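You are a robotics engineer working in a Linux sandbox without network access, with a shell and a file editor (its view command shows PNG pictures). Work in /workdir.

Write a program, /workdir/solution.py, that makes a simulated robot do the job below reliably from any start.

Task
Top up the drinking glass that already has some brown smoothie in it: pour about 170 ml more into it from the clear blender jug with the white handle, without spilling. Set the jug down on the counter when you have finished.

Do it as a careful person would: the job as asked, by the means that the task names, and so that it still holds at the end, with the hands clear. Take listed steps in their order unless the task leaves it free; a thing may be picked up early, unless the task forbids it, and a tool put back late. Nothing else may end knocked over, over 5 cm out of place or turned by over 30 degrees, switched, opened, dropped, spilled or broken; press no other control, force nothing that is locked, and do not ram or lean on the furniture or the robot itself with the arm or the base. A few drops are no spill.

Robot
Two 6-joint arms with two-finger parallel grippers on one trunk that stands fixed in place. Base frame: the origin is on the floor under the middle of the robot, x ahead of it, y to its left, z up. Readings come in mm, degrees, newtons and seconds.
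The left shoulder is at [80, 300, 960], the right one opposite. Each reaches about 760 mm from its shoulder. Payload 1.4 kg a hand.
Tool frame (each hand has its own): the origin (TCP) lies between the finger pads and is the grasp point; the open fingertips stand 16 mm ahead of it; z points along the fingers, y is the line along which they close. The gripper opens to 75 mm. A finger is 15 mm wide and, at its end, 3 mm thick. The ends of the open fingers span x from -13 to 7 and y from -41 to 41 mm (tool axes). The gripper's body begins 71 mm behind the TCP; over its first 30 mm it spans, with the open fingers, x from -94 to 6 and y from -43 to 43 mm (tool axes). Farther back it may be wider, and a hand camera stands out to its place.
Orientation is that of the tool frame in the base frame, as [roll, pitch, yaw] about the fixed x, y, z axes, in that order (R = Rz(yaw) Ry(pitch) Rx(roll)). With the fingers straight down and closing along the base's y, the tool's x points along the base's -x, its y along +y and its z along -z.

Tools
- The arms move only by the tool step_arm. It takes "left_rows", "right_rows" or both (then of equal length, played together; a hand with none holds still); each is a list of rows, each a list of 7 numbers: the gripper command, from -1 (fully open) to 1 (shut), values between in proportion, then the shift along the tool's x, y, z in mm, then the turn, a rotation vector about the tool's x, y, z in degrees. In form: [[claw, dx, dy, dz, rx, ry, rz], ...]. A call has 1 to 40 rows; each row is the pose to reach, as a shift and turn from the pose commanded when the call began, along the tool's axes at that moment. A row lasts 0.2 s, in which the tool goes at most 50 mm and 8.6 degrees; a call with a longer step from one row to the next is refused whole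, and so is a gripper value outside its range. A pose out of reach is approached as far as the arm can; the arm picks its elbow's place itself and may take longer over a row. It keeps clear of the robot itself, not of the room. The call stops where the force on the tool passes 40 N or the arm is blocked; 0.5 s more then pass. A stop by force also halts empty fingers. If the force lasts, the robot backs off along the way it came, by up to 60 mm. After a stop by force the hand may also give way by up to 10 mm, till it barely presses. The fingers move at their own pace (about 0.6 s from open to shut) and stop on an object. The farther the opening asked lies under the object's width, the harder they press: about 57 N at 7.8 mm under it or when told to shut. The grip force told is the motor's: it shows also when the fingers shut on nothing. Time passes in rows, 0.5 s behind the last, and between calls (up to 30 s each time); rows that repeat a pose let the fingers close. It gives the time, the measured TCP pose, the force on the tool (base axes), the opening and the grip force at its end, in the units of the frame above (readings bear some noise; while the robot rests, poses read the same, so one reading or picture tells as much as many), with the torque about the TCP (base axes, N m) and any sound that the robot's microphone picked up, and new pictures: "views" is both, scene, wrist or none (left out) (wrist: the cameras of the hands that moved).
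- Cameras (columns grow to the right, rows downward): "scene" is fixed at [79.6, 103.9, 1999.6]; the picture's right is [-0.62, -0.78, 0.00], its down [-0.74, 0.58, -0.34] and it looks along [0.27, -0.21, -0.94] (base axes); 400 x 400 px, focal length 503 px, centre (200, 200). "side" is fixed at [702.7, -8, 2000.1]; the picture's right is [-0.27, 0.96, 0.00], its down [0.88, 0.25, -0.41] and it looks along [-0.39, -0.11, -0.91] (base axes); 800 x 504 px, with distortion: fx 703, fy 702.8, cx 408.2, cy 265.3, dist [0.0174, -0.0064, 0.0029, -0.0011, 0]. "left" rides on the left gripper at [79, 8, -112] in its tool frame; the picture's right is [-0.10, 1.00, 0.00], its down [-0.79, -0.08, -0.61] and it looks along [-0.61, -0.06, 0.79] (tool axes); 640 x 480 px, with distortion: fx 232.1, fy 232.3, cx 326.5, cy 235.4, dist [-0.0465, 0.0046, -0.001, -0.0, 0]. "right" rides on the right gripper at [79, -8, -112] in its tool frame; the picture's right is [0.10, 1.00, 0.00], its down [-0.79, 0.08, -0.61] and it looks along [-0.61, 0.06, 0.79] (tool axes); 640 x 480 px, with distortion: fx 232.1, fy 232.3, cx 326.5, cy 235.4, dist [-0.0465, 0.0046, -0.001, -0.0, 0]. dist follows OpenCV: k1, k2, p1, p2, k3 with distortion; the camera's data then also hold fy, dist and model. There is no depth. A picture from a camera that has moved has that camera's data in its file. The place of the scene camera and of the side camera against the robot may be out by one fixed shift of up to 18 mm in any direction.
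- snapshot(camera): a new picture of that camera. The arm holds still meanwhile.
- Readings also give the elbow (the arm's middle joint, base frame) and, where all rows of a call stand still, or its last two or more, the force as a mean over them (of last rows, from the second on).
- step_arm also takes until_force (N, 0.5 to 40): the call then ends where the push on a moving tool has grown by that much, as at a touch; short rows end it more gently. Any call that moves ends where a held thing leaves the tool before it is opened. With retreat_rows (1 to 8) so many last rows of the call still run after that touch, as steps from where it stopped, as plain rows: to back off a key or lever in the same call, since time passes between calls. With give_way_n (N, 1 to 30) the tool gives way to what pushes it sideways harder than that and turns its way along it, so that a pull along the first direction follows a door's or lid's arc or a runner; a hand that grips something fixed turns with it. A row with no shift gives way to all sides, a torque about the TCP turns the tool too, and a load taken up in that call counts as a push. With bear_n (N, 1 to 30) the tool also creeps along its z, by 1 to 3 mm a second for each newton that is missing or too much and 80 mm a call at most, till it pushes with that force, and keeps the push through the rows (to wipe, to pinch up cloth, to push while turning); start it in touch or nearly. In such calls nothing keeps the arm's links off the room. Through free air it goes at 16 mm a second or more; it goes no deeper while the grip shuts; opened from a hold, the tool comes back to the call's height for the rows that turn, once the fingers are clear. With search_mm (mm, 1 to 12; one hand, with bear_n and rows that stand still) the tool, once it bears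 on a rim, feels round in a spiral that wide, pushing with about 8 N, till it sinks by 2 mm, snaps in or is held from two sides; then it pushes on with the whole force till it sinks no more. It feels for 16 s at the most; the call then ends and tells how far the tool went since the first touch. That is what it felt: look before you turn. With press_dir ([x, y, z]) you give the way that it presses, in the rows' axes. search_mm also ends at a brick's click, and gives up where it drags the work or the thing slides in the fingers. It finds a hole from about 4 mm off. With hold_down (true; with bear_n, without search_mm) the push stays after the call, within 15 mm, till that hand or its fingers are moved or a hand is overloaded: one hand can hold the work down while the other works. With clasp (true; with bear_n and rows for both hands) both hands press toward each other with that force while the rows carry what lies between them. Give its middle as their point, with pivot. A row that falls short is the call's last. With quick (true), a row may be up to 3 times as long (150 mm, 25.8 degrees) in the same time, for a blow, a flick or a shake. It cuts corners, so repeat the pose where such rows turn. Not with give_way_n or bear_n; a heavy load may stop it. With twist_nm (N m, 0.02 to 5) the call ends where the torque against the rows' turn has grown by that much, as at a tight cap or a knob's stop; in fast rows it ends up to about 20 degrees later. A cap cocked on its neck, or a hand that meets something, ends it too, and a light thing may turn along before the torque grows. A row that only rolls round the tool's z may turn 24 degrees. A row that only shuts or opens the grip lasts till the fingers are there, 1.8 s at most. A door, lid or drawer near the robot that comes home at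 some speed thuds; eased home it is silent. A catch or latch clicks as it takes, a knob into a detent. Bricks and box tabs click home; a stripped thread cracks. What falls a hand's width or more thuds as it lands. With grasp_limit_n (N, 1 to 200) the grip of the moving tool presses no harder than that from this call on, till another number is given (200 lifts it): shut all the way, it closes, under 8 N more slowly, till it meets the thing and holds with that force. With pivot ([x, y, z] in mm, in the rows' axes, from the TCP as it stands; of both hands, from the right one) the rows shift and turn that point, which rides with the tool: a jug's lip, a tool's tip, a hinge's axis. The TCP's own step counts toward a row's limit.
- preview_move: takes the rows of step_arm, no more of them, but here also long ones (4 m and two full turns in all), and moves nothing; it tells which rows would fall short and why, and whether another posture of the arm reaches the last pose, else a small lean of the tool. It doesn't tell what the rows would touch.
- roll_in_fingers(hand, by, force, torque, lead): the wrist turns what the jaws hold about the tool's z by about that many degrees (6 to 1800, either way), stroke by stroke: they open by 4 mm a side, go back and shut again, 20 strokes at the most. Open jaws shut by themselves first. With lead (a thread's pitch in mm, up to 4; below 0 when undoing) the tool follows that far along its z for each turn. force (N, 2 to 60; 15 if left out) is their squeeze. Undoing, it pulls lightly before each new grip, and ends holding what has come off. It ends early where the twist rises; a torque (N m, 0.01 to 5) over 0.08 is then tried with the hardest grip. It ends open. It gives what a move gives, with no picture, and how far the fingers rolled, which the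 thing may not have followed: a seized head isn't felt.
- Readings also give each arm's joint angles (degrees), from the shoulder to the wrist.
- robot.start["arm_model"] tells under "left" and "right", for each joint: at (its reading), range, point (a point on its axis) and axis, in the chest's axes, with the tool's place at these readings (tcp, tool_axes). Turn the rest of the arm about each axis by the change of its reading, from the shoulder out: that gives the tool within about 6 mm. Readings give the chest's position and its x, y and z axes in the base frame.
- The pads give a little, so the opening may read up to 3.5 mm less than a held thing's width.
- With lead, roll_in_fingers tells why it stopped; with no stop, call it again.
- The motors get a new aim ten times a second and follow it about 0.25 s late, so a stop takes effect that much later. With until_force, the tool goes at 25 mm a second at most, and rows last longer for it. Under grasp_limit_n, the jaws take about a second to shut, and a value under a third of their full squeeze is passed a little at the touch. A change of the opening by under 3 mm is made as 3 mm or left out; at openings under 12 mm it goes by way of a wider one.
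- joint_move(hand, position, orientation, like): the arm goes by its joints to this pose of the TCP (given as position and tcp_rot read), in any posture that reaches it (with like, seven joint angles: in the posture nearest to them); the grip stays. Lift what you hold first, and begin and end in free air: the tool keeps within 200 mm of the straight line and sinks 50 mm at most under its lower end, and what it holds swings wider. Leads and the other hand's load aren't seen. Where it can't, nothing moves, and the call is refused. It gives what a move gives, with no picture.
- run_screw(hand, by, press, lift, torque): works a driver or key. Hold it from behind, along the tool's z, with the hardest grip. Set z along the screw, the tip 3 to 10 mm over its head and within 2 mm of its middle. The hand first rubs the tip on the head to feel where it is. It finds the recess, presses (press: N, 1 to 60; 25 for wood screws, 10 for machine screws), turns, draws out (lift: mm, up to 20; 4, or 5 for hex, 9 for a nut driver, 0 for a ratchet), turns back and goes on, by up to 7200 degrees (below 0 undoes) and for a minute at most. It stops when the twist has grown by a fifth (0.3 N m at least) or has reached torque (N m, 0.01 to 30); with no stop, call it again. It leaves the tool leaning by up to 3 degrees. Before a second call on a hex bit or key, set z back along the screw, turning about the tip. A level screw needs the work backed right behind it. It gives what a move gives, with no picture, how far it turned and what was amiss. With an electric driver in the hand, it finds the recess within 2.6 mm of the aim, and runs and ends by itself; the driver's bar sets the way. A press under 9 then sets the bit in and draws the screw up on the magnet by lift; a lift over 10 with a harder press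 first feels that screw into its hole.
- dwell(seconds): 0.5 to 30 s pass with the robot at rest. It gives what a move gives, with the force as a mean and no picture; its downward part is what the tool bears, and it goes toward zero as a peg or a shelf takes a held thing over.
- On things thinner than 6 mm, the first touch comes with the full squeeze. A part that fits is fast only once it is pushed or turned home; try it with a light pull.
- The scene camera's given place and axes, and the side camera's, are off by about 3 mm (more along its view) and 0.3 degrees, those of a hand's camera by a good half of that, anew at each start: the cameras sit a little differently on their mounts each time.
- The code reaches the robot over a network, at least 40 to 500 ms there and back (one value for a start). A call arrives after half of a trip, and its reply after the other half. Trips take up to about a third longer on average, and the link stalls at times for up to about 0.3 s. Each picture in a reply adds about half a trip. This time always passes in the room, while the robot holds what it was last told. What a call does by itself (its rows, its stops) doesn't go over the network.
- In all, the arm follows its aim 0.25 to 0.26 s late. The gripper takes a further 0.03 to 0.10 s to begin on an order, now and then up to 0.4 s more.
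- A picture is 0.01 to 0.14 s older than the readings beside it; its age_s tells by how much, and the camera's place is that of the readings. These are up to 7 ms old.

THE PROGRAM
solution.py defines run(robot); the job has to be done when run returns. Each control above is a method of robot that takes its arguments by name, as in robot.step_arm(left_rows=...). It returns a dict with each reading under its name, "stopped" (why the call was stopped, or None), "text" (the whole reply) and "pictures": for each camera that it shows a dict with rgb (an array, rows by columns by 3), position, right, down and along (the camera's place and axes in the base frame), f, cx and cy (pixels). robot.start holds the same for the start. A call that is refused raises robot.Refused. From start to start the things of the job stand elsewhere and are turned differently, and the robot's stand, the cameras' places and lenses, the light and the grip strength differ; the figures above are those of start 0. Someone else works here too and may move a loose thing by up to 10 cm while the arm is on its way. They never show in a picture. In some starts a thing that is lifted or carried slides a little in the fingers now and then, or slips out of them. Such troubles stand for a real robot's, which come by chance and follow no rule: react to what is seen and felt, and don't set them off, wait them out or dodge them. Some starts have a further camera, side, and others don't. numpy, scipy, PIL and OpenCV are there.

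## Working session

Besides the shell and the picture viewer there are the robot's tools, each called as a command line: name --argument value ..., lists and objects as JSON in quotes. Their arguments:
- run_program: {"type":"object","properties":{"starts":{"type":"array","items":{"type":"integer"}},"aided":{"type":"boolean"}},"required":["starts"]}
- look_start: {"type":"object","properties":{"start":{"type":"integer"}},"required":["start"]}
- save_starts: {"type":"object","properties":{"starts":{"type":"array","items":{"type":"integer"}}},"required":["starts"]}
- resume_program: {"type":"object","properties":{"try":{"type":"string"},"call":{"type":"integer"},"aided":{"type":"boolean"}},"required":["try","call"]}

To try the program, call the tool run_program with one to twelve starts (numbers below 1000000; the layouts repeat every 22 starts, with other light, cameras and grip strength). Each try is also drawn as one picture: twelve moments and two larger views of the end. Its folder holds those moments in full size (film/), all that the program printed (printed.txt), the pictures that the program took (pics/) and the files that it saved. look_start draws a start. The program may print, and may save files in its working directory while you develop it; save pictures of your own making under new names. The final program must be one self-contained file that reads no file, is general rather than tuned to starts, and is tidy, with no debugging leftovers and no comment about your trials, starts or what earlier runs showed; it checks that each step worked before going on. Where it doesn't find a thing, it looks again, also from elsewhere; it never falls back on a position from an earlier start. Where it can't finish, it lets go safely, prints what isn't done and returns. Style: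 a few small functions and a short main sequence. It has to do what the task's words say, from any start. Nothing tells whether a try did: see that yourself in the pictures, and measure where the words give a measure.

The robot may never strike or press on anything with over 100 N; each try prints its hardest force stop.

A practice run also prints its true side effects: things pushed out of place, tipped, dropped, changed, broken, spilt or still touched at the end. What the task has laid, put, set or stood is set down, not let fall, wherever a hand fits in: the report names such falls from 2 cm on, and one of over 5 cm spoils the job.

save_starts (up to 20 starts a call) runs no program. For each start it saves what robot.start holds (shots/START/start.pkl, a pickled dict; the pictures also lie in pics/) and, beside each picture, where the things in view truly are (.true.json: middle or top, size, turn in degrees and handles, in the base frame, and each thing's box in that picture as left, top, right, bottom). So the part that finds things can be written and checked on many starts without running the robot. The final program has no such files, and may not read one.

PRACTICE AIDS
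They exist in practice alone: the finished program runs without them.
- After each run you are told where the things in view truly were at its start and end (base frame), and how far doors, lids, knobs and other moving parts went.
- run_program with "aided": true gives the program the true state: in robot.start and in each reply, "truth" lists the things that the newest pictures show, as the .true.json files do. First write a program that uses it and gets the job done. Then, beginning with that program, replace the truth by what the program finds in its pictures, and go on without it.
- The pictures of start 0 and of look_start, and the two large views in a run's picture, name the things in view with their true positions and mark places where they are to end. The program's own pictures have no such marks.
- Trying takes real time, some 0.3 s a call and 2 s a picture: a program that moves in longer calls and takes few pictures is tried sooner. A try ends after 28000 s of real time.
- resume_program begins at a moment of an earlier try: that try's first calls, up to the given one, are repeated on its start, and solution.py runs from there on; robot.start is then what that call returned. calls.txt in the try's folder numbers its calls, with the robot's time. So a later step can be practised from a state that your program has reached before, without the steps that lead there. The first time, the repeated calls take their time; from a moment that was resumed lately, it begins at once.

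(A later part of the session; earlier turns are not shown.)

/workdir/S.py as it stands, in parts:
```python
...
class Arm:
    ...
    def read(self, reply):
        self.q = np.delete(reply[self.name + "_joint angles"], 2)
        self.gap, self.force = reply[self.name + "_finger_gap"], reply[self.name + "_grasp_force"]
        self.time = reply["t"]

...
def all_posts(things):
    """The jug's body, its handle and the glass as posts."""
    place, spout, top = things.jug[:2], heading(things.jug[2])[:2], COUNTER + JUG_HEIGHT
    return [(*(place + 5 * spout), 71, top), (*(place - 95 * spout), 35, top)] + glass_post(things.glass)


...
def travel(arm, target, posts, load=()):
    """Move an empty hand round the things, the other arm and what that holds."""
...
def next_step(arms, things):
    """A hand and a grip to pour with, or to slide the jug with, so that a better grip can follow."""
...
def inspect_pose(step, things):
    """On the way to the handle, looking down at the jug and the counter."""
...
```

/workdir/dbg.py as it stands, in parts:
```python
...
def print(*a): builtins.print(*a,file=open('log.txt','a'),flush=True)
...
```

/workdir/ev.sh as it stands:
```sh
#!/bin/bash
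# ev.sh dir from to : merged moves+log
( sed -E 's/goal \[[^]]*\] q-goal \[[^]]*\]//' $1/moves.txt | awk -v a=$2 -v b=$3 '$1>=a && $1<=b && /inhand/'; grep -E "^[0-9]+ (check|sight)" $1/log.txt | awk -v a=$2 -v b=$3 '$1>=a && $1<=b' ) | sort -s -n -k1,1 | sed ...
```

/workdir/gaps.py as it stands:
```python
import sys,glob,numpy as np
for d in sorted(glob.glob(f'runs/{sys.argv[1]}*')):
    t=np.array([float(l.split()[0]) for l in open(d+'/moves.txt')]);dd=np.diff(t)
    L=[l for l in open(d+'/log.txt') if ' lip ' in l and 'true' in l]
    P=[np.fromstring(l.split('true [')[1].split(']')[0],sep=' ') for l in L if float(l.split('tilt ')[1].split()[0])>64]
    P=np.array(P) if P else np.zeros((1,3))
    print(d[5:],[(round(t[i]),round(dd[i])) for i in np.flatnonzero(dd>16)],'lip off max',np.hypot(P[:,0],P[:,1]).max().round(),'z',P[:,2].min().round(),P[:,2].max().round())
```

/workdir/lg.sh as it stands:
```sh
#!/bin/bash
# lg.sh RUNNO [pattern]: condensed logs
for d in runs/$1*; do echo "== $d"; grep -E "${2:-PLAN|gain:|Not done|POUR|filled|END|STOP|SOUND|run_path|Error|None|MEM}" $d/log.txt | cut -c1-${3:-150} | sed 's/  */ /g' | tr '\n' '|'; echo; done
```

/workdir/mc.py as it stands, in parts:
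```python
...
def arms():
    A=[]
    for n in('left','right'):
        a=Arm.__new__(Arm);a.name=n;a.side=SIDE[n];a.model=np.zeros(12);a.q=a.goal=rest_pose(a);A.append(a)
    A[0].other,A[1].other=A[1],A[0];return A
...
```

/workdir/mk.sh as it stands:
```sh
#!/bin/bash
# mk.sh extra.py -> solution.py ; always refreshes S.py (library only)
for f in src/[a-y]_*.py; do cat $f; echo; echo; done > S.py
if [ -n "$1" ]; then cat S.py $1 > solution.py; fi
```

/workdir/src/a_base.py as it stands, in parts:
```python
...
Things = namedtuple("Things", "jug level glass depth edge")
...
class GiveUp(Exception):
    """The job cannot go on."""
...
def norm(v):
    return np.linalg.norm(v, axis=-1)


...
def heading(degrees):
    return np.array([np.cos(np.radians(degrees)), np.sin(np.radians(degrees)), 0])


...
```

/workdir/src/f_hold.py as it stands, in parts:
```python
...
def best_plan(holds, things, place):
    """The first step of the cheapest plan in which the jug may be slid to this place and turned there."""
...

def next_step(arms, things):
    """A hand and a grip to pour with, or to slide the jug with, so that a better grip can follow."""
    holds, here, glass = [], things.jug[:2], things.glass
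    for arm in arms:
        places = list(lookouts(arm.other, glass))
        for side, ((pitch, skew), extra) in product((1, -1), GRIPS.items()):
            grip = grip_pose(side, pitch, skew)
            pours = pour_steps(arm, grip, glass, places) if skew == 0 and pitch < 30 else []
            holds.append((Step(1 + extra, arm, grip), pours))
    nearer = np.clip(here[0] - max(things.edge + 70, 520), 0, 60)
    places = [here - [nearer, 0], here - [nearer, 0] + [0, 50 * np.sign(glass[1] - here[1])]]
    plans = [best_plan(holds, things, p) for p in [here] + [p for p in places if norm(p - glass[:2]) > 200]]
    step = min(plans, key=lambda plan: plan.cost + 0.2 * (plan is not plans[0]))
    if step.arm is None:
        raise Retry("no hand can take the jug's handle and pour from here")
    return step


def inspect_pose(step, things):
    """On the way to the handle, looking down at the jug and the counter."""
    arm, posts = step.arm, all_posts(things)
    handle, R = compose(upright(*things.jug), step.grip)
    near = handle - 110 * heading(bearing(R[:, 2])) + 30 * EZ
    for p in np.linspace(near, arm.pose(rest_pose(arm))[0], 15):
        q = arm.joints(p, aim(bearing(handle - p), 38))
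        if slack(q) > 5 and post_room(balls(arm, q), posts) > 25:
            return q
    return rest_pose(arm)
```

```bash
cd /workdir; grep -n "Looking" runs/049_start30012/log.txt runs/049_start30017/log.txt; ./ev.sh runs/049_start30012 70 105 | head -32; echo; ./ev.sh runs/049_start30017 70 105 | head -32; for d in runs/049* runs/047*; do grep " lip " $d/log.txt | tail -1 | sed -E 's/.*\] (\[[^]]*\])$/\1/' | tr '\n' ' '; done
```

```text
runs/049_start30012/log.txt:15:Looking again: the jug has slid in the fingers
runs/049_start30017/log.txt:12:Looking again: the handle does not sit firmly in the fingers
72 l err [0 1 3] w 3 gap 16 57 inhand [-9 -5. 12] [2 -1 -1] foot 0 tilt 0
73 l err [1 1 2] w 6 gap 16 57 inhand [-8 -5 14] [2 -0 -2. ] foot 0 tilt 0
74 l err [1 1 3] w 9 gap 16 56 inhand [-8 -4 16] [2 0 -2. ] foot 0 tilt 0
75 l err [2 0 -4] w 10 gap 16 57 inhand [-8. -4 18] [2 0 -1] foot 1 tilt 2
76 check [0.27] gap 16 [-5 -0 15] [2 2 -1] err [-7 1 -0] [-0 1 -0] 2
77 l err [1 -2 -9] w 10 gap 16 56 inhand [-8 -3 17] [3 1 -2] foot 9 tilt 2
79 check [0.25] gap 16 [-10 -1 10] [2 5 -2] err [35 4. -2] [-2 -9 4] 13
80 l err [-2 -0 5] w 10 gap 16 56 inhand [-3 -0 26] [16 6 -28] foot 1 tilt 15
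81 l err [0 0 3] w 10 gap 16 56 inhand [-1 0 23] [13 6 -32] foot 1 tilt 12
83 check [0.08, 0.15, 0.23] gap 16 [3 1 9] [11 13 -31] err [-26 1 2] [-3 5 -0] 12
85 check [0.31] gap 16 [2 4. 22] [13. 6 -31] err [-4 4 -0] [-0 0. 0] 12
87 check [0.31] gap 16 [2 4 22] [13 6 -31] err [-4 4 -0] [-0 -0 0] 12
88 l err [-2 -3 -5] w 1 gap 16 56 inhand [-1 -1 18. ] [10. 3 -33] foot 0 tilt 9
89 l err [-2 -2 -5] w 1 gap 16 57 inhand [-1 -2 17] [3 2 -36] foot 1 tilt 4
90 check [0.32] gap 16 [0 2 16] [4 2 -36] err [-5 6 -0] [0 0 0] 4

72 l err [-0 0 2] w 3 gap 16 59 inhand [-0 2 3] [-1 -0 0] foot 0 tilt 0
73 l err [0 1 1] w 6 gap 16 60 inhand [-2 0 4] [-1 -0 -0] foot 0 tilt 0
73 l err [-1 -0 1] w 8 gap 16 60 inhand [-0. 1 6] [-2. 0 -0] foot 0 tilt 0
74 l err [-1 -5 12] w 10 gap 23 2 inhand [-3 0 12] [-2 10 -3] foot -0 tilt 8
76 check [0.24] gap 16 [-2 -2 12] [-5 1 -3] err [0 6 -0] [-2 0 1] 1
77 l err [0 0 -1] w 10 gap 16 60 inhand [-0 1 11] [-3 1 -4] foot 20 tilt 2
78 check [0.22] gap 16 [-1 -3 18] [-6. -1. -5] err [-10 1. -0] [-2 -2 -1. ] 2
79 l err [0 -2 -6] w 10 gap 16 59 inhand [-0 1 12] [-3 1 -4] foot 2 tilt 3
80 l err [0 1 -2] w 10 gap 16 60 inhand [-3 1 12] [-3 1 -4] foot -0 tilt 3
80 l err [0 -0 -1] w 8 gap 16 60 inhand [-1. 2 10] [-2 1. -4] foot 0 tilt 3
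81 l err [1 0 -2] w 5 gap 16 59 inhand [-1 0 10] [-4 1 -4] foot -0 tilt 2
82 l err [1 0 -3] w 3 gap 16 60 inhand [-0 1 9] [-3 0 -4] foot 0 tilt 2
83 l err [2. 1 -7] w 0 gap 16 59 inhand [1 1 8] [-3 0. -4] foot 0 tilt 1
84 check [0.26] gap 16 [1. 0 7] [-4 -0 -4] err [-0 5 1] [-0 -0 -0] 1
[ 0.4  0.1 -2.1] [0.3 0.5 2.1] [ 1.9 -1.9  0.5] [ 0.1 -0.7  4.2] [ 1.7 -1.1 -0.8] [-2.4  0.2  1.6] [-0.2  0.  -1.6] [-3.4 -0.4  1.8] [ 4.4 -0.7 -2.5] [ 6.8 -0.5 -9.4] [3.  1.5 0.7] [-0.6 -1.  -1.4] [1.4 0.2 1.9] [ 1.3 -0.7 -0.2] [ 1.5 -0.3 -0. ] [-0.6  0.2 -2.8] [-0.8  1.6 -0.8] [-0.6 -1.   5.5] 
```

```bash
cd /workdir; export OMP_NUM_THREADS=1 OPENBLAS_NUM_THREADS=1; python - <<'E'
s=open('src/f_hold.py').read();a=s.index('def next_step');b=s.index('def inspect_pose');f=s[a:b]
i=f.index('    nearer =');j=f.index('    step = min(plans')
f=f[:i]+'''    shifts = product({0, -np.clip(here[0] - things.edge - 75, 0, 60)}, (0, 50 * np.sign(glass[1] - here[1])))
    plans = [best_plan(holds, things, here + by) for by in shifts if not any(by) or norm(here + by - glass[:2]) > 200]
'''+f[j:]
f=f.replace("plan.cost + 0.2 * (plan is not plans[0])","plan.cost + (0 if plan.place is None else norm(plan.place - here) / 200)")
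open('v/alt.py','w').write(f)
E
rm v/mc_*; (python mc.py base "range(22)" v/mc_base; python mc.py yaw "(26,29,34,41,48,51,53,65,70,73,82,85)" v/mc_yaw; python mc.py moved "(4,7,9,16,40,89,93,97)" v/mc_yaw) & (python mc.py base "range(22)" v/mc_base2 v/alt.py; python mc.py yaw "(26,29,34,41,48,51,53,65,70,73,82,85)" v/mc_yaw2 v/alt.py; python mc.py moved "(4,7,9,16,40,89,93,97)" v/mc_yaw2 v/alt.py); wait; for k in base yaw; do paste <(sed -E 's/ \[.*\] [0-9.]+ ([lrF])/ \1/' v/mc_$k) <(sed -E 's/ \[.*\] [0-9.]+ ([lrF])/ \1/' v/mc_${k}2) | sed 's/\[0. 0.\]//g; s/\t/   |   /'; done
```

```text
0 rP90(2.2) 2s   |   0 rP90(2.2) 2s
1 lt-89(4.9) rP0(2.8) 4s   |   1 lt-89(4.9) rP0(2.8) 3s
2 rP100(2.5) 5s   |   2 rP100(2.5) 6s
3 rP80(2.1) 5s   |   3 rP80(2.1) 7s
4 lt15(4.5) lP20(3.2) 3s   |   4 lt15(4.5) lP20(3.2) 4s
5 lt-108(5.1)[-60.  50.] lP-50(3.8) 3s   |   5 lt-108(5.1)[-60.  50.] lP-50(3.8) 3s
6 rP10(3.5) 4s   |   6 rP10(3.5) 4s
7 lP30(3.3) 3s   |   7 lP30(3.3) 4s
8 rt55(4.2) lP30(2.9) 4s   |   8 rt55(4.2) lP30(2.9) 5s
9 lP-50(3.7) 4s   |   9 lP-50(3.7) 5s
10 lP20(2.8) 5s   |   10 lP20(2.8) 7s
11 lP30(2.8) 4s   |   11 lP30(2.8) 5s
12 lP30(3.1) 3s   |   12 lP30(3.1) 4s
13 rt49(3.6) rP80(2.1) 4s   |   13 rt49(3.6) rP80(2.1) 4s
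14 rP0(3.7) 4s   |   14 rP0(3.7) 5s
15 rP90(2.1) 2s   |   15 rP90(2.1) 2s
16 lP40(3.1) 4s   |   16 lP40(3.1) 5s
17 rP80(2.0) 4s   |   17 rP80(2.0) 4s
18 lP30(3.2) 4s   |   18 lP30(3.2) 6s
19 lP20(3.0) 4s   |   19 lP20(3.0) 4s
20 lP40(2.9) 4s   |   20 lP40(2.9) 6s
21 rt52(4.0) lP30(2.7) 4s   |   21 rt52(4.0) lP30(2.7) 5s
26 lP20(3.2) 2s   |   26 lP20(3.2) 3s
29 FAIL 3s   |   29 FAIL 4s
34 FAIL 3s   |   34 FAIL 4s
41 rt109(4.3) rP100(2.3) 5s   |   41 rt109(4.3) rP100(2.3) 6s
48 lt8(4.5) lP20(3.2) 2s   |   48 lt8(4.5) lP20(3.2) 3s
51 rt69(5.3)[-60.  50.] lP30(3.0) 3s   |   51 rt69(5.3)[-60.  50.] lP30(3.0) 4s
53 lP-50(3.8) 3s   |   53 lP-50(3.8) 4s
65 lP-50(3.7) 4s   |   65 lP-50(3.7) 5s
70 rt-1(4.8) lP30(3.4) 2s   |   70 rt-1(4.8) lP30(3.4) 3s
73 lP30(3.4) 2s   |   73 lP30(3.4) 3s
82 FAIL 3s   |   82 FAIL 4s
85 FAIL 3s   |   85 FAIL 4s
4 FAIL 2s   |   4 FAIL 2s
7 lP30(3.4) 2s   |   7 lP30(3.4) 3s
9 FAIL 3s   |   9 FAIL 4s
16 lt46(4.8) lP30(3.6) 2s   |   16 lt46(4.8) lP30(3.6) 3s
40 lP30(3.3) 3s   |   40 lP30(3.3) 4s
89 FAIL 3s   |   89 FAIL 3s
93 lt-66(6.4)[-60.   0.] rt6(4.2)[-60.  50.] lP30(2.9) 2s   |   93 lt-66(6.4)[-60.   0.] rt0(4.3)[-60.   0.] lP30(2.9) 3s
97 FAIL 5s   |   97 FAIL 6s
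```

```bash
cd /workdir; python - <<'E'
s=open('src/f_hold.py').read();a=s.index('def next_step');b=s.index('def inspect_pose');f=s[a:b]
i=f.index('    nearer =');j=f.index('    if step.arm is None')
f=f[:i]+'''    nearer, aside = np.clip(here[0] - things.edge - 75, 0, 60), 50 * np.sign(glass[1] - here[1])
    shifts = [by for by in product({0, -nearer}, (0, aside)) if not any(by) or norm(here + by - glass[:2]) > 200]
    plans = [best_plan(holds, things, here + by) for by in shifts]
    step = plans[np.argmin([plan.cost + norm(by) / 200 for plan, by in zip(plans, shifts)])]
'''+f[j:]
open('src/f_hold.py','w').write(s[:a]+f+s[b:]);print(f)
E
./mk.sh dbg.py; rm -f v/mc_t; OMP_NUM_THREADS=1 python mc.py base "(1,5,9,14)" v/mc_t; cat v/mc_t; python -c "print([22*k+l for k in (1500,1600) for l in (9,14,7,4,5,1)])"
```

```text
def next_step(arms, things):
    """A hand and a grip to pour with, or to slide the jug with, so that a better grip can follow."""
    holds, here, glass = [], things.jug[:2], things.glass
    for arm in arms:
        places = list(lookouts(arm.other, glass))
        for side, ((pitch, skew), extra) in product((1, -1), GRIPS.items()):
            grip = grip_pose(side, pitch, skew)
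            pours = pour_steps(arm, grip, glass, places) if skew == 0 and pitch < 30 else []
            holds.append((Step(1 + extra, arm, grip), pours))
    nearer, aside = np.clip(here[0] - things.edge - 75, 0, 60), 50 * np.sign(glass[1] - here[1])
    shifts = [by for by in product({0, -nearer}, (0, aside)) if not any(by) or norm(here + by - glass[:2]) > 200]
    plans = [best_plan(holds, things, here + by) for by in shifts]
    step = plans[np.argmin([plan.cost + norm(by) / 200 for plan, by in zip(plans, shifts)])]
    if step.arm is None:
        raise Retry("no hand can take the jug's handle and pour from here")
    return step



1 [ 431. -100. -155.] [515.  88.] 330.0 lt-89(4.9)[0. 0.] rP0(2.8) 3s
5 [ 634. -135. -102.] [597. 157.] 480 lt-108(5.1)[-60.  50.] lP-50(3.8) 3s
9 [ 472.  -85. -173.] [642. 155.] 330.0 lP-50(3.7) 5s
14 [ 587. -190. -105.] [587. 124.] 380.0 rP0(3.7) 5s
[33009, 33014, 33007, 33004, 33005, 33001, 35209, 35214, 35207, 35204, 35205, 35201]
```

run_program --starts '[33009,33014,33007,33004,33005,33001,35209,35214,35207,35204,35205,35201]' --aided true

```text
start 33009: the program ran to its end; ended at 191 s after 325 calls; force stops 0; side effects: none; picture: runs/050_start33009/film.png
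truly, at the start (base frame, mm): blender jug middle [499.0, -82.0, 1063.0], turned -173.0 degrees; patterned glass middle [642.0, 155.0, 997.0], turned -49.0 degrees; top left drawer middle [574.0, 495.0, 813.0], slid to 0.0 (shut 0.0, open 475.0); spinach leaf middle [643.0, -363.0, 960.0], turned -101.0 degrees; spinach leaf middle [656.0, -486.0, 958.0], turned -124.0 degrees; pulse button middle [603.0, 590.0, 986.0], slid to -0.0 (shut 0.0, open 4.0); dish cloth middle [465.0, -828.0, 941.0], its own corners [[350.0, -784.0, 941.0], [351.0, -785.0, 943.0], [569.0, -769.0, 943.0], [569.0, -767.0, 941.0]], 52% lying open
truly, at the end (base frame, mm): blender jug middle [501.0, -79.0, 1063.0], turned -174.0 degrees; patterned glass middle [642.0, 155.0, 997.0], turned -49.0 degrees; spinach leaf middle [643.0, -363.0, 960.0], turned -101.0 degrees
truly, parts that move: top left drawer slides from 0 (shut) to 475 (open) mm: 0 at the start, 0 to 0 on the way, 0 at the end; pulse button slides from 0 (shut) to 4 (open) mm: -0 at the start, -0 to -0 on the way, -0 at the end; blender speed dial turns from 0 (shut) to 135 (open) degrees: 0 at the start, 0 to 0 on the way, 0 at the end; drive coupling turns from 0 (shut) to 360 (open) degrees: 0 at the start, 0 to 0 on the way, 0 at the end

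start 33014: the program ran to its end; ended at 223 s after 317 calls; force stops 0; side effects: none; picture: runs/050_start33014/film.png
truly, at the start (base frame, mm): blender jug middle [594.0, -164.0, 1063.0], turned -105.0 degrees; patterned glass middle [587.0, 124.0, 997.0], turned -7.0 degrees; top left drawer middle [624.0, 445.0, 813.0], slid to 0.0 (shut 0.0, open 475.0); pulse button middle [653.0, 540.0, 986.0], slid to -0.0 (shut 0.0, open 4.0)
truly, at the end (base frame, mm): blender jug middle [598.0, -160.0, 1063.0], turned -104.0 degrees; patterned glass middle [587.0, 124.0, 997.0], turned -7.0 degrees
truly, parts that move: top left drawer slides from 0 (shut) to 475 (open) mm: 0 at the start, 0 to 0 on the way, 0 at the end; pulse button slides from 0 (shut) to 4 (open) mm: -0 at the start, -0 to -0 on the way, -0 at the end; blender speed dial turns from 0 (shut) to 135 (open) degrees: 0 at the start, 0 to 0 on the way, 0 at the end; drive coupling turns from 0 (shut) to 360 (open) degrees: 0 at the start, 0 to 0 on the way, 0 at the end

start 33007: the program ran to its end; ended at 168 s after 298 calls; force stops 0; side effects: none; picture: runs/050_start33007/film.png
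truly, at the start (base frame, mm): blender jug middle [583.0, -163.0, 1063.0], turned 55.0 degrees; patterned glass middle [698.0, 181.0, 997.0], turned 56.0 degrees; top left drawer middle [624.0, 445.0, 813.0], slid to 0.0 (shut 0.0, open 475.0); pulse button middle [653.0, 540.0, 986.0], slid to -0.0 (shut 0.0, open 4.0)
truly, at the end (base frame, mm): blender jug middle [580.0, -141.0, 1063.0], turned 45.0 degrees; patterned glass middle [698.0, 181.0, 997.0], turned 56.0 degrees
truly, parts that move: top left drawer slides from 0 (shut) to 475 (open) mm: 0 at the start, 0 to 0 on the way, 0 at the end; pulse button slides from 0 (shut) to 4 (open) mm: -0 at the start, -0 to -0 on the way, -0 at the end

start 33004: the program ran to its end; ended at 240 s after 320 calls; force stops 0; side effects: none; picture: runs/050_start33004/film.png
truly, at the start (base frame, mm): blender jug middle [522.0, -184.0, 1063.0], turned -27.0 degrees; patterned glass middle [685.0, 74.0, 997.0], turned 33.0 degrees; pulse button middle [653.0, 440.0, 986.0], slid to -0.0 (shut 0.0, open 4.0); top left drawer middle [624.0, 345.0, 813.0], slid to 0.0 (shut 0.0, open 475.0); blender speed dial middle [647.0, 500.0, 993.0], turned to 0.0 degrees (shut 0.0, open 135.0); kitchen light dimmer knob middle [100.0, 632.0, 1243.0], turned to 270.0 degrees (shut 0.0, open 270.0)
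truly, at the end (base frame, mm): blender jug middle [519.0, -196.0, 1063.0], turned 20.0 degrees; patterned glass middle [685.0, 74.0, 997.0], turned 33.0 degrees; kitchen light dimmer knob middle [100.0, 632.0, 1243.0], turned to 270.0 degrees (shut 0.0, open 270.0)
truly, parts that move: pulse button slides from 0 (shut) to 4 (open) mm: -0 at the start, -0 to -0 on the way, -0 at the end; top left drawer slides from 0 (shut) to 475 (open) mm: 0 at the start, 0 to 0 on the way, 0 at the end; blender speed dial turns from 0 (shut) to 135 (open) degrees: 0 at the start, 0 to 0 on the way, 0 at the end; kitchen light dimmer knob turns from 0 (shut) to 270 (open) degrees: 270 at the start, 270 to 270 on the way, 270 at the end

start 33005: the program ran to its end; ended at 326 s after 364 calls; force stops 0; side effects: none; picture: runs/050_start33005/film.png
truly, at the start (base frame, mm): blender jug middle [640.0, -109.0, 1063.0], turned -102.0 degrees; patterned glass middle [597.0, 157.0, 997.0], turned -31.0 degrees; right counter cupboard door middle [527.0, -279.0, 530.0], turned to 0.0 degrees (shut 0.0, open 108.0)
truly, at the end (base frame, mm): blender jug middle [545.0, -134.0, 1063.0], turned 12.0 degrees; patterned glass middle [597.0, 157.0, 997.0], turned -31.0 degrees
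truly, parts that move: right counter cupboard door turns from 0 (shut) to 108 (open) degrees: 0 at the start, 0 to 0 on the way, 0 at the end

start 33001: the program ran to its end; ended at 200 s after 347 calls; force stops 0; side effects: none; picture: runs/050_start33001/film.png
truly, at the start (base frame, mm): blender jug middle [455.0, -89.0, 1063.0], turned -155.0 degrees; patterned glass middle [515.0, 88.0, 997.0], turned -16.0 degrees; pulse button middle [603.0, 490.0, 986.0], slid to -0.0 (shut 0.0, open 4.0); top left drawer middle [574.0, 395.0, 813.0], slid to 0.0 (shut 0.0, open 475.0); blender speed dial middle [597.0, 550.0, 993.0], turned to 0.0 degrees (shut 0.0, open 135.0); spinach leaf middle [643.0, -463.0, 960.0], turned -101.0 degrees; spinach leaf middle [656.0, -586.0, 958.0], turned -124.0 degrees
truly, at the end (base frame, mm): blender jug middle [422.0, -68.0, 1063.0], turned -98.0 degrees; patterned glass middle [515.0, 88.0, 997.0], turned -16.0 degrees; pulse button middle [603.0, 490.0, 986.0], slid to -0.0 (shut 0.0, open 4.0)
truly, parts that move: pulse button slides from 0 (shut) to 4 (open) mm: -0 at the start, -0 to -0 on the way, -0 at the end; top left drawer slides from 0 (shut) to 475 (open) mm: 0 at the start, 0 to 0 on the way, 0 at the end; blender speed dial turns from 0 (shut) to 135 (open) degrees: 0 at the start, 0 to 0 on the way, 0 at the end; kitchen light dimmer knob turns from 0 (shut) to 270 (open) degrees: 270 at the start, 270 to 270 on the way, 270 at the end; drive coupling turns from 0 (shut) to 360 (open) degrees: 0 at the start, 0 to 0 on the way, 0 at the end

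start 35209: the program ran to its end; ended at 257 s after 318 calls; force stops 0; side effects: none; picture: runs/050_start35209/film.png
truly, at the start (base frame, mm): blender jug middle [499.0, -82.0, 1063.0], turned -173.0 degrees; patterned glass middle [642.0, 155.0, 997.0], turned -49.0 degrees; top left drawer middle [574.0, 495.0, 813.0], slid to 0.0 (shut 0.0, open 475.0); spinach leaf middle [643.0, -363.0, 960.0], turned -101.0 degrees; spinach leaf middle [656.0, -486.0, 958.0], turned -124.0 degrees; pulse button middle [603.0, 590.0, 986.0], slid to -0.0 (shut 0.0, open 4.0); dish cloth middle [465.0, -828.0, 941.0], its own corners [[350.0, -784.0, 941.0], [351.0, -785.0, 943.0], [569.0, -769.0, 943.0], [569.0, -767.0, 941.0]], 52% lying open
truly, at the end (base frame, mm): blender jug middle [504.0, -91.0, 1063.0], turned -178.0 degrees; patterned glass middle [642.0, 155.0, 997.0], turned -49.0 degrees; spinach leaf middle [643.0, -363.0, 960.0], turned -101.0 degrees
truly, parts that move: top left drawer slides from 0 (shut) to 475 (open) mm: 0 at the start, 0 to 0 on the way, 0 at the end; pulse button slides from 0 (shut) to 4 (open) mm: -0 at the start, -0 to -0 on the way, -0 at the end; drive coupling turns from 0 (shut) to 360 (open) degrees: 0 at the start, 0 to 0 on the way, 0 at the end; blender speed dial turns from 0 (shut) to 135 (open) degrees: 0 at the start, 0 to 0 on the way, 0 at the end

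start 35214: the program ran to its end; ended at 177 s after 320 calls; force stops 0; side effects: none; picture: runs/050_start35214/film.png
truly, at the start (base frame, mm): blender jug middle [594.0, -164.0, 1063.0], turned -105.0 degrees; patterned glass middle [587.0, 124.0, 997.0], turned -7.0 degrees; top left drawer middle [624.0, 445.0, 813.0], slid to 0.0 (shut 0.0, open 475.0); pulse button middle [653.0, 540.0, 986.0], slid to -0.0 (shut 0.0, open 4.0)
truly, at the end (base frame, mm): blender jug middle [595.0, -156.0, 1063.0], turned -99.0 degrees; patterned glass middle [587.0, 124.0, 997.0], turned -7.0 degrees
truly, parts that move: top left drawer slides from 0 (shut) to 475 (open) mm: 0 at the start, 0 to 0 on the way, 0 at the end; pulse button slides from 0 (shut) to 4 (open) mm: -0 at the start, -0 to -0 on the way, -0 at the end; blender speed dial turns from 0 (shut) to 135 (open) degrees: 0 at the start, 0 to 0 on the way, 0 at the end

start 35207: the program ran to its end; ended at 170 s after 306 calls; force stops 0; side effects: none; picture: runs/050_start35207/film.png
truly, at the start (base frame, mm): blender jug middle [583.0, -163.0, 1063.0], turned 55.0 degrees; patterned glass middle [698.0, 181.0, 997.0], turned 56.0 degrees; top left drawer middle [624.0, 445.0, 813.0], slid to 0.0 (shut 0.0, open 475.0); pulse button middle [653.0, 540.0, 986.0], slid to -0.0 (shut 0.0, open 4.0)
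truly, at the end (base frame, mm): blender jug middle [582.0, -156.0, 1063.0], turned 55.0 degrees; patterned glass middle [698.0, 181.0, 997.0], turned 56.0 degrees
truly, parts that move: top left drawer slides from 0 (shut) to 475 (open) mm: 0 at the start, 0 to 0 on the way, 0 at the end; pulse button slides from 0 (shut) to 4 (open) mm: -0 at the start, -0 to -0 on the way, -0 at the end

start 35204: the program ran to its end; ended at 240 s after 292 calls; force stops 0; side effects: none; picture: runs/050_start35204/film.png
truly, at the start (base frame, mm): blender jug middle [522.0, -184.0, 1063.0], turned -27.0 degrees; patterned glass middle [685.0, 74.0, 997.0], turned 33.0 degrees; pulse button middle [653.0, 440.0, 986.0], slid to -0.0 (shut 0.0, open 4.0); top left drawer middle [624.0, 345.0, 813.0], slid to 0.0 (shut 0.0, open 475.0); blender speed dial middle [647.0, 500.0, 993.0], turned to 0.0 degrees (shut 0.0, open 135.0)
truly, at the end (base frame, mm): blender jug middle [506.0, -212.0, 1063.0], turned 8.0 degrees; patterned glass middle [685.0, 74.0, 997.0], turned 33.0 degrees
truly, parts that move: pulse button slides from 0 (shut) to 4 (open) mm: -0 at the start, -0 to -0 on the way, -0 at the end; top left drawer slides from 0 (shut) to 475 (open) mm: 0 at the start, 0 to 0 on the way, 0 at the end; blender speed dial turns from 0 (shut) to 135 (open) degrees: 0 at the start, 0 to 0 on the way, 0 at the end

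start 35205: the program ran to its end; ended at 264 s after 407 calls; force stops 0; side effects: none; picture: runs/050_start35205/film.png
truly, at the start (base frame, mm): blender jug middle [640.0, -109.0, 1063.0], turned -102.0 degrees; patterned glass middle [597.0, 157.0, 997.0], turned -31.0 degrees; right counter cupboard door middle [527.0, -279.0, 530.0], turned to 0.0 degrees (shut 0.0, open 108.0)
truly, at the end (base frame, mm): blender jug middle [565.0, -99.0, 1063.0], turned -110.0 degrees; patterned glass middle [597.0, 157.0, 997.0], turned -31.0 degrees
truly, parts that move: right counter cupboard door turns from 0 (shut) to 108 (open) degrees: 0 at the start, 0 to 0 on the way, 0 at the end; pulse button slides from 0 (shut) to 4 (open) mm: -0 at the start, -0 to -0 on the way, -0 at the end

start 35201: the program ran to its end; ended at 298 s after 351 calls; force stops 0; side effects: none; picture: runs/050_start35201/film.png
truly, at the start (base frame, mm): blender jug middle [455.0, -89.0, 1063.0], turned -155.0 degrees; patterned glass middle [515.0, 88.0, 997.0], turned -16.0 degrees; top left drawer middle [574.0, 395.0, 813.0], slid to 0.0 (shut 0.0, open 475.0); blender speed dial middle [597.0, 550.0, 993.0], turned to 0.0 degrees (shut 0.0, open 135.0); spinach leaf middle [643.0, -463.0, 960.0], turned -101.0 degrees
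truly, at the end (base frame, mm): blender jug middle [434.0, -77.0, 1063.0], turned -101.0 degrees; patterned glass middle [515.0, 88.0, 997.0], turned -16.0 degrees; pulse button middle [603.0, 490.0, 986.0], slid to -0.0 (shut 0.0, open 4.0)
truly, parts that move: top left drawer slides from 0 (shut) to 475 (open) mm: 0 at the start, 0 to 0 on the way, 0 at the end; blender speed dial turns from 0 (shut) to 135 (open) degrees: 0 at the start, 0 to 0 on the way, 0 at the end; pulse button slides from 0 (shut) to 4 (open) mm: -0 at the start, -0 to -0 on the way, -0 at the end; kitchen light dimmer knob turns from 0 (shut) to 270 (open) degrees: 270 at the start, 270 to 270 on the way, 270 at the end; drive coupling turns from 0 (shut) to 360 (open) degrees: 0 at the start, 0 to 0 on the way, 0 at the end
```

```bash
cd /workdir; ./lg.sh 050 "PLAN|gain:|Not done|END|STOP|SOUND|run_path|Error|None" 80; python gaps.py 050 | cut -c1-200
```

```text
== runs/050_start33001
PLAN L- p25 s-10 turn -96 (4.95) [0. 0.]|PLAN R- p10 s0 POUR 0 (2.94) |END 199.2 glass +165 jug -165|
== runs/050_start33004
PLAN L+ p10 s25 turn 20 (4.65) [0. 0.]|PLAN L+ p-12 s0 POUR 20 (3.34) |END 239.0 glass +169 jug -169|
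== runs/050_start33005
PLAN R- p3 s0 turn -35 (5.60) [-60. 0.]|PLAN L+ p10 s50 turn 13 (4.19) [0. 0.]|PLAN L+ p10 s0 POUR 30 (2.79) |END 323.8 glass +174 jug -165|
== runs/050_start33007
PLAN L+ p-12 s0 POUR 30 (3.29) |END 167.2 glass +166 jug -161|
== runs/050_start33009
PLAN L- p-12 s0 POUR -50 (3.78) |END 190.3 glass +164 jug -164|
== runs/050_start33014
PLAN R- p-12 s0 POUR -10 (3.99) |END 221.7 glass +175 jug -160|
== runs/050_start35201
PLAN L- p25 s-10 turn -96 (4.96) [0. 0.]|PLAN R- p10 s0 POUR 0 (2.95) |END 296.4 glass +183 jug -184|
== runs/050_start35204
PLAN L+ p10 s25 turn 14 (4.54) [0. 0.]|PLAN L+ p3 s0 POUR 30 (3.22) |END 238.3 glass +163 jug -158|
== runs/050_start35205
PLAN L- p3 s0 turn -108 (5.19) [-60. 0.]|PLAN L- p10 s0 turn -115 (4.80) [-44. 0.]|PLAN L- p3 s0 POUR -50 (3.69) |END 262.6 glass +173 jug -161|
== runs/050_start35207
PLAN L+ p-12 s0 POUR 30 (3.28) |END 168.7 glass +173 jug -167|
== runs/050_start35209
PLAN L- p-12 s0 POUR -50 (3.77) |END 255.5 glass +166 jug -166|
== runs/050_start35214
PLAN R- p-12 s0 POUR 0 (3.67) |END 176.3 glass +162 jug -159|
050_start33001 [] lip off max 14.0 z 143.0 146.0
050_start33004 [] lip off max 14.0 z 144.0 147.0
050_start33005 [] lip off max 8.0 z 140.0 144.0
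050_start33007 [] lip off max 12.0 z 141.0 144.0
050_start33009 [] lip off max 9.0 z 140.0 146.0
050_start33014 [] lip off max 11.0 z 144.0 146.0
050_start35201 [] lip off max 14.0 z 148.0 153.0
050_start35204 [] lip off max 12.0 z 133.0 137.0
050_start35205 [] lip off max 7.0 z 139.0 145.0
050_start35207 [] lip off max 9.0 z 143.0 150.0
050_start35209 [] lip off max 9.0 z 142.0 147.0
050_start35214 [] lip off max 6.0 z 137.0 145.0
```

```bash
cd /workdir; rm -rf src_bak8; cp -r src src_bak8; cat > emu2.py <<'E'
EM={'n':0}
_survey,_inspect,_rg=survey,inspect,require_glass
def survey(arms,known,*a):
    t=_survey(arms,known,*a);EM['n']+=1
    if EM['n']==1:
        r=np.random.default_rng(int(abs(t.jug[0])*1000));m=EM['m']=int(abs(arms[0].robot.start['left_position'][0])*10+abs(arms[0].robot.start['right_position'][1])*10)%4
        while 1:
            d=r.uniform(45,100)*heading(r.uniform(0,360));u=Things(t.jug+d*(m==0),t.level,t.glass+d*(m>0),t.depth,t.edge)
            if u.glass[0]>t.edge+50 and u.jug[0]>t.edge+60 and norm(u.glass[:2]-u.jug[:2])>190:
                with suppress(Retry): next_step(arms,u);break
        print('EMU',['jug late','glass late','glass late','glass latest'][m],d);return u
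    return t
def inspect(step,things):
    if EM['n']==1: return travel(step.arm,inspect_pose(step,things),all_posts(things))
    if EM['n']>1: raise GiveUp('test ends')
def require_glass(*a):
    if EM['m']!=3 or EM['n']>1: _rg(*a)
E
cat dbg.py emu2.py > v/x.py; ./mk.sh v/x.py; python -c "import solution"
```

```text
(no output)
```

run_program --starts '[0,2,3,6,10,11,12,15,16,19]' --aided true

```text
start 0: the program ran to its end; ended at 74 s after 71 calls; force stops 0; side effects: none; picture: runs/051_start0/film.png
truly, at the start (base frame, mm): blender jug middle [451.0, -132.0, 1063.0], turned 111.0 degrees; patterned glass middle [437.0, 62.0, 997.0], turned 128.0 degrees; top left drawer middle [574.0, 445.0, 813.0], slid to 0.0 (shut 0.0, open 475.0); pulse button middle [603.0, 540.0, 986.0], slid to -0.0 (shut 0.0, open 4.0); blender speed dial middle [597.0, 600.0, 993.0], turned to 0.0 degrees (shut 0.0, open 135.0); spinach leaf middle [643.0, -413.0, 960.0], turned -101.0 degrees; spinach leaf middle [656.0, -536.0, 958.0], turned -124.0 degrees
truly, at the end (base frame, mm): blender jug middle [453.0, -130.0, 1063.0], turned 110.0 degrees; patterned glass middle [437.0, 62.0, 997.0], turned 128.0 degrees
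truly, parts that move: top left drawer slides from 0 (shut) to 475 (open) mm: 0 at the start, 0 to 0 on the way, 0 at the end; pulse button slides from 0 (shut) to 4 (open) mm: -0 at the start, -0 to -0 on the way, -0 at the end; blender speed dial turns from 0 (shut) to 135 (open) degrees: 0 at the start, 0 to 0 on the way, 0 at the end

start 2: the program ran to its end; ended at 74 s after 71 calls; force stops 0; side effects: none; picture: runs/051_start2/film.png
truly, at the start (base frame, mm): blender jug middle [509.0, -165.0, 1063.0], turned 91.0 degrees; patterned glass middle [541.0, 142.0, 997.0], turned 66.0 degrees; top left drawer middle [624.0, 445.0, 813.0], slid to 0.0 (shut 0.0, open 475.0); pulse button middle [653.0, 540.0, 986.0], slid to -0.0 (shut 0.0, open 4.0)
truly, at the end (base frame, mm): blender jug middle [507.0, -165.0, 1063.0], turned 93.0 degrees; patterned glass middle [541.0, 142.0, 997.0], turned 66.0 degrees
truly, parts that move: top left drawer slides from 0 (shut) to 475 (open) mm: 0 at the start, 0 to 0 on the way, 0 at the end; pulse button slides from 0 (shut) to 4 (open) mm: -0 at the start, -0 to -0 on the way, -0 at the end

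start 3: the program ran to its end; ended at 94 s after 75 calls; force stops 0; side effects: none; picture: runs/051_start3/film.png
truly, at the start (base frame, mm): blender jug middle [521.0, -297.0, 1063.0], turned 124.0 degrees; patterned glass middle [547.0, 56.0, 997.0], turned -136.0 degrees; pulse button middle [653.0, 490.0, 986.0], slid to -0.0 (shut 0.0, open 4.0); top left drawer middle [624.0, 395.0, 813.0], slid to 0.0 (shut 0.0, open 475.0); blender speed dial middle [647.0, 550.0, 993.0], turned to 0.0 degrees (shut 0.0, open 135.0)
truly, at the end (base frame, mm): blender jug middle [527.0, -301.0, 1063.0], turned 122.0 degrees; patterned glass middle [547.0, 56.0, 997.0], turned -136.0 degrees
truly, parts that move: pulse button slides from 0 (shut) to 4 (open) mm: -0 at the start, -0 to -0 on the way, -0 at the end; top left drawer slides from 0 (shut) to 475 (open) mm: 0 at the start, 0 to 0 on the way, 0 at the end; blender speed dial turns from 0 (shut) to 135 (open) degrees: 0 at the start, 0 to 0 on the way, 0 at the end

start 6: the program ran to its end; ended at 104 s after 115 calls; force stops 0; side effects: none; picture: runs/051_start6/film.png
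truly, at the start (base frame, mm): blender jug middle [499.0, -85.0, 1063.0], turned -112.0 degrees; patterned glass middle [467.0, 123.0, 997.0], turned -110.0 degrees; top left drawer middle [574.0, 495.0, 813.0], slid to 0.0 (shut 0.0, open 475.0); pulse button middle [603.0, 590.0, 986.0], slid to -0.0 (shut 0.0, open 4.0); spinach leaf middle [643.0, -363.0, 960.0], turned -101.0 degrees; spinach leaf middle [656.0, -486.0, 958.0], turned -124.0 degrees; dish cloth middle [465.0, -828.0, 941.0], its own corners [[350.0, -784.0, 941.0], [351.0, -785.0, 943.0], [569.0, -769.0, 943.0], [569.0, -767.0, 941.0]], 52% lying open
truly, at the end (base frame, mm): blender jug middle [505.0, -78.0, 1063.0], turned -110.0 degrees; patterned glass middle [467.0, 123.0, 997.0], turned -110.0 degrees
truly, parts that move: top left drawer slides from 0 (shut) to 475 (open) mm: 0 at the start, 0 to 0 on the way, 0 at the end; pulse button slides from 0 (shut) to 4 (open) mm: -0 at the start, -0 to -0 on the way, -0 at the end

start 10: the program ran to its end; ended at 75 s after 79 calls; force stops 0; side effects: none; picture: runs/051_start10/film.png
truly, at the start (base frame, mm): blender jug middle [489.0, -174.0, 1063.0], turned 2.0 degrees; patterned glass middle [557.0, 82.0, 997.0], turned -6.0 degrees; top left drawer middle [624.0, 445.0, 813.0], slid to 0.0 (shut 0.0, open 475.0); pulse button middle [653.0, 540.0, 986.0], slid to -0.0 (shut 0.0, open 4.0)
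truly, at the end (base frame, mm): blender jug middle [486.0, -169.0, 1063.0], turned 3.0 degrees; patterned glass middle [557.0, 82.0, 997.0], turned -6.0 degrees
truly, parts that move: top left drawer slides from 0 (shut) to 475 (open) mm: 0 at the start, 0 to 0 on the way, 0 at the end; pulse button slides from 0 (shut) to 4 (open) mm: -0 at the start, -0 to -0 on the way, -0 at the end

start 11: the program ran to its end; ended at 97 s after 93 calls; force stops 0; side effects: none; picture: runs/051_start11/film.png
truly, at the start (base frame, mm): blender jug middle [435.0, -259.0, 1063.0], turned -4.0 degrees; patterned glass middle [638.0, 80.0, 997.0], turned -23.0 degrees; pulse button middle [603.0, 490.0, 986.0], slid to -0.0 (shut 0.0, open 4.0); top left drawer middle [574.0, 395.0, 813.0], slid to 0.0 (shut 0.0, open 475.0); blender speed dial middle [597.0, 550.0, 993.0], turned to 0.0 degrees (shut 0.0, open 135.0); spinach leaf middle [643.0, -463.0, 960.0], turned -101.0 degrees; spinach leaf middle [656.0, -586.0, 958.0], turned -124.0 degrees; blender base middle [697.0, 525.0, 1005.0], turned -90.0 degrees
truly, at the end (base frame, mm): blender jug middle [434.0, -260.0, 1063.0], turned -3.0 degrees; patterned glass middle [638.0, 80.0, 997.0], turned -23.0 degrees
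truly, parts that move: pulse button slides from 0 (shut) to 4 (open) mm: -0 at the start, -0 to -0 on the way, -0 at the end; top left drawer slides from 0 (shut) to 475 (open) mm: 0 at the start, 0 to 0 on the way, 0 at the end; blender speed dial turns from 0 (shut) to 135 (open) degrees: 0 at the start, 0 to 0 on the way, 0 at the end

start 12: the program ran to its end; ended at 168 s after 310 calls; force stops 0; side effects: none; picture: runs/051_start12/film.png
truly, at the start (base frame, mm): blender jug middle [615.0, -85.0, 1063.0], turned 15.0 degrees; patterned glass middle [547.0, 169.0, 997.0], turned 123.0 degrees; top left drawer middle [624.0, 445.0, 813.0], slid to 0.0 (shut 0.0, open 475.0); pulse button middle [653.0, 540.0, 986.0], slid to -0.0 (shut 0.0, open 4.0)
truly, at the end (base frame, mm): blender jug middle [634.0, -118.0, 1063.0], turned 18.0 degrees; patterned glass middle [547.0, 169.0, 997.0], turned 123.0 degrees
truly, parts that move: top left drawer slides from 0 (shut) to 475 (open) mm: 0 at the start, 0 to 0 on the way, 0 at the end; pulse button slides from 0 (shut) to 4 (open) mm: -0 at the start, -0 to -0 on the way, -0 at the end

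start 15: the program ran to its end; ended at 40 s after 23 calls; force stops 0; side effects: none; picture: runs/051_start15/film.png
truly, at the start (base frame, mm): blender jug middle [559.0, -155.0, 1063.0], turned 85.0 degrees; patterned glass middle [513.0, 59.0, 997.0], turned 89.0 degrees; top left drawer middle [624.0, 445.0, 813.0], slid to 0.0 (shut 0.0, open 475.0); pulse button middle [653.0, 540.0, 986.0], slid to -0.0 (shut 0.0, open 4.0)
truly, at the end (base frame, mm): blender jug middle [559.0, -155.0, 1063.0], turned 85.0 degrees; patterned glass middle [513.0, 59.0, 997.0], turned 89.0 degrees
truly, parts that move: top left drawer slides from 0 (shut) to 475 (open) mm: 0 at the start, 0 to 0 on the way, 0 at the end; pulse button slides from 0 (shut) to 4 (open) mm: -0 at the start, -0 to -0 on the way, -0 at the end

start 16: the program ran to its end; ended at 70 s after 44 calls; force stops 0; side effects: none; picture: runs/051_start16/film.png
truly, at the start (base frame, mm): blender jug middle [511.0, -63.0, 1063.0], turned -2.0 degrees; patterned glass middle [672.0, 222.0, 997.0], turned 171.0 degrees; top left drawer middle [624.0, 495.0, 813.0], slid to 0.0 (shut 0.0, open 475.0)
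truly, at the end (base frame, mm): blender jug middle [539.0, -37.0, 1063.0], turned -77.0 degrees; patterned glass middle [672.0, 222.0, 997.0], turned 171.0 degrees
truly, parts that move: top left drawer slides from 0 (shut) to 475 (open) mm: 0 at the start, 0 to 0 on the way, 0 at the end

start 19: the program ran to its end; ended at 107 s after 78 calls; force stops 0; side effects: none; picture: runs/051_start19/film.png
truly, at the start (base frame, mm): blender jug middle [550.0, -117.0, 1063.0], turned 7.0 degrees; patterned glass middle [524.0, 96.0, 997.0], turned -57.0 degrees; pulse button middle [603.0, 490.0, 986.0], slid to -0.0 (shut 0.0, open 4.0); top left drawer middle [574.0, 395.0, 813.0], slid to 0.0 (shut 0.0, open 475.0); blender speed dial middle [597.0, 550.0, 993.0], turned to 0.0 degrees (shut 0.0, open 135.0); spinach leaf middle [643.0, -463.0, 960.0], turned -101.0 degrees; spinach leaf middle [656.0, -586.0, 958.0], turned -124.0 degrees; blender base middle [697.0, 525.0, 1005.0], turned -90.0 degrees
truly, at the end (base frame, mm): blender jug middle [549.0, -114.0, 1063.0], turned 7.0 degrees; patterned glass middle [524.0, 96.0, 997.0], turned -57.0 degrees
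truly, parts that move: pulse button slides from 0 (shut) to 4 (open) mm: -0 at the start, -0 to -0 on the way, -0 at the end; top left drawer slides from 0 (shut) to 475 (open) mm: 0 at the start, 0 to 0 on the way, 0 at the end; blender speed dial turns from 0 (shut) to 135 (open) degrees: 0 at the start, 0 to 0 on the way, 0 at the end
```

```bash
cd /workdir; ./lg.sh 051 "EMU|PLAN|gain:|Done|reach|STOP|SOUND|run_path|Error|None|glass low" 70 | sed 's/Not done[^|]*//'; grep -h "reach\|find" runs/051_start16/log.txt runs/051_start12/log.txt| cut -c1-170; python gaps.py 051_start12
```

```text
== runs/051_start0
PLAN R+ p10 s0 POUR 90 (2.24) |EMU glass late [ 7.7 79.3 0. ]|PLAN R+ p10 s0 POUR 90 (2.24) |36 reach [0.56, 0.55, 0.57, 0.56, 0.56, 0.56] [444.7 -97.8 942.1] true|Looking again: the glass has been moved|PLAN R+ p10 s0 POUR 90 (2.16) |
== runs/051_start10
PLAN L+ p10 s0 POUR 20 (2.91) |EMU glass late [-90.3 -4.6 0. ]|PLAN L+ p10 s0 POUR 20 (2.91) |38 reach [0.49, 0.49, 0.48, 0.55, 0.54, 0.54] [ 518.7 -160.1 945.7] t|Looking again: the glass has been moved|PLAN L+ p10 s0 POUR 20 (2.79) |
== runs/051_start11
PLAN L+ p-12 s0 POUR 20 (3.18) |EMU glass late [56.8 -5.4 0. ]|PLAN L+ p-12 s0 POUR 20 (3.18) |38 reach [0.39, 0.39, 0.38, 0.43, 0.41, 0.42] [ 450.9 -269.7 950.6] t|54 glass low 0.01 0.3|Looking again: the glass has been moved|PLAN L+ p10 s0 POUR 20 (2.68) |
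== runs/051_start12
PLAN L+ p3 s0 POUR 30 (3.33) |EMU jug late [ 13.4 -43.6 0. ]|PLAN L+ p3 s0 POUR 30 (3.33) |32 reach [0.41, 0.39, 0.41, 0.42, 0.5, 0.42] [631.3 -76.6 949. ] true |54 glass low 0.22 0.23|57 glass low 0.14 0.27|Done: about 163 ml poured into the glass, and the jug stands on the co|
== runs/051_start15
PLAN R+ p10 s0 POUR 90 (2.13) |EMU jug late [ 48.9 -55.1 0. ]|PLAN R+ p10 s0 POUR 90 (2.13) |Looking again: the handle is not before the hand|PLAN R+ p10 s0 POUR 90 (2.11) |
== runs/051_start16
PLAN R- p10 s25 turn -80 (5.02) [0. 0.]|EMU glass late [47.7 86.6 0. ]|PLAN R- p10 s25 turn -80 (5.02) [0. 0.]|42 reach [0.47, 0.47, 0.47, 0.47, 0.47, 0.48] [529.3 -52.5 945.9] true|PLAN L- p10 s0 POUR -50 (3.30) |
== runs/051_start19
PLAN L+ p10 s0 POUR 20 (2.90) |EMU glass late [ 56.2 -10. 0. ]|PLAN L+ p10 s0 POUR 20 (2.90) |43 reach [0.46, 0.46, 0.46, 0.49, 0.48, 0.48] [ 572.8 -121.2 944.8] t|Looking again: the glass has been moved|PLAN L+ p10 s0 POUR 20 (3.03) |
== runs/051_start2
PLAN R+ p10 s0 POUR 90 (2.12) |EMU glass late [-51.1 -24.2 0. ]|PLAN R+ p10 s0 POUR 90 (2.12) |39 reach [0.59, 0.59, 0.59, 0.57, 0.57, 0.57] [ 502.5 -143.9 942.6] t|Looking again: the glass has been moved|PLAN R+ p3 s0 POUR 100 (2.52) |
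== runs/051_start3
PLAN R+ p3 s0 POUR 90 (2.53) |EMU glass late [16. 46.8 0. ]|PLAN R+ p3 s0 POUR 90 (2.53) |46 reach [0.53, 0.53, 0.53, 0.55, 0.55, 0.54] [ 500.1 -291.1 941.3] t|Looking again: the glass has been moved|PLAN R+ p10 s0 POUR 80 (2.09) |
== runs/051_start6
PLAN L- p3 s0 POUR -50 (3.84) |EMU glass late [50.5 47.5 0. ]|PLAN L- p3 s0 POUR -50 (3.84) |42 reach [0.56, 0.56, 0.56, 0.53, 0.52, 0.53] [ 491.9 -101.1 946.2] t|55 glass low 0.1 0.28|58 glass low 0.05 0.22|62 glass low 0.1 0.27|Looking again: the glass has been moved|PLAN R- p10 s0 POUR 10 (3.43) |
6 find 3 [0.37, 0.28, 0.28] 0.44 [533.4 -56.9  -2.5] 100.5 [672.3 228.7] 41.6 true yaw -2.0 tilt 0 [511.0, -63.0, 1063.0] [672. 222. 940.]
42 reach [0.47, 0.47, 0.47, 0.47, 0.47, 0.48] [529.3 -52.5 945.9] true yaw -2.0 tilt 0 [511.0, -63.0, 1063.0]
67 find 3 [0.51, 0.51, 0.51] 0.43 [545.7 -52.1 -76.1] 100.0 [672.2 228.8] 41.8 true yaw -77.0 tilt 0 [539.0, -37.0, 1063.0] [672. 222. 940.]
5 find 3 [0.37, 0.29, 0.27] 0.42 [635.  -83.3  15.5] 99.3 [548.6 164.9] 41.3 true yaw 15.0 tilt 0 [615.0, -85.0, 1063.0] [547. 169. 940.]
32 reach [0.41, 0.39, 0.41, 0.42, 0.5, 0.42] [631.3 -76.6 949. ] true yaw 15.0 tilt 0 [615.0, -85.0, 1063.0]
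167 find 3 [0.41, 0.31, 0.28] 0.45 [ 654.3 -115.1   17.7] 80.8 [548.1 163.5] 83.8 true yaw 18.0 tilt 0 [634.0, -118.0, 1063.0] [547. 169. 940.]
051_start12 [] lip off max 8.0 z 140.0 146.0
```

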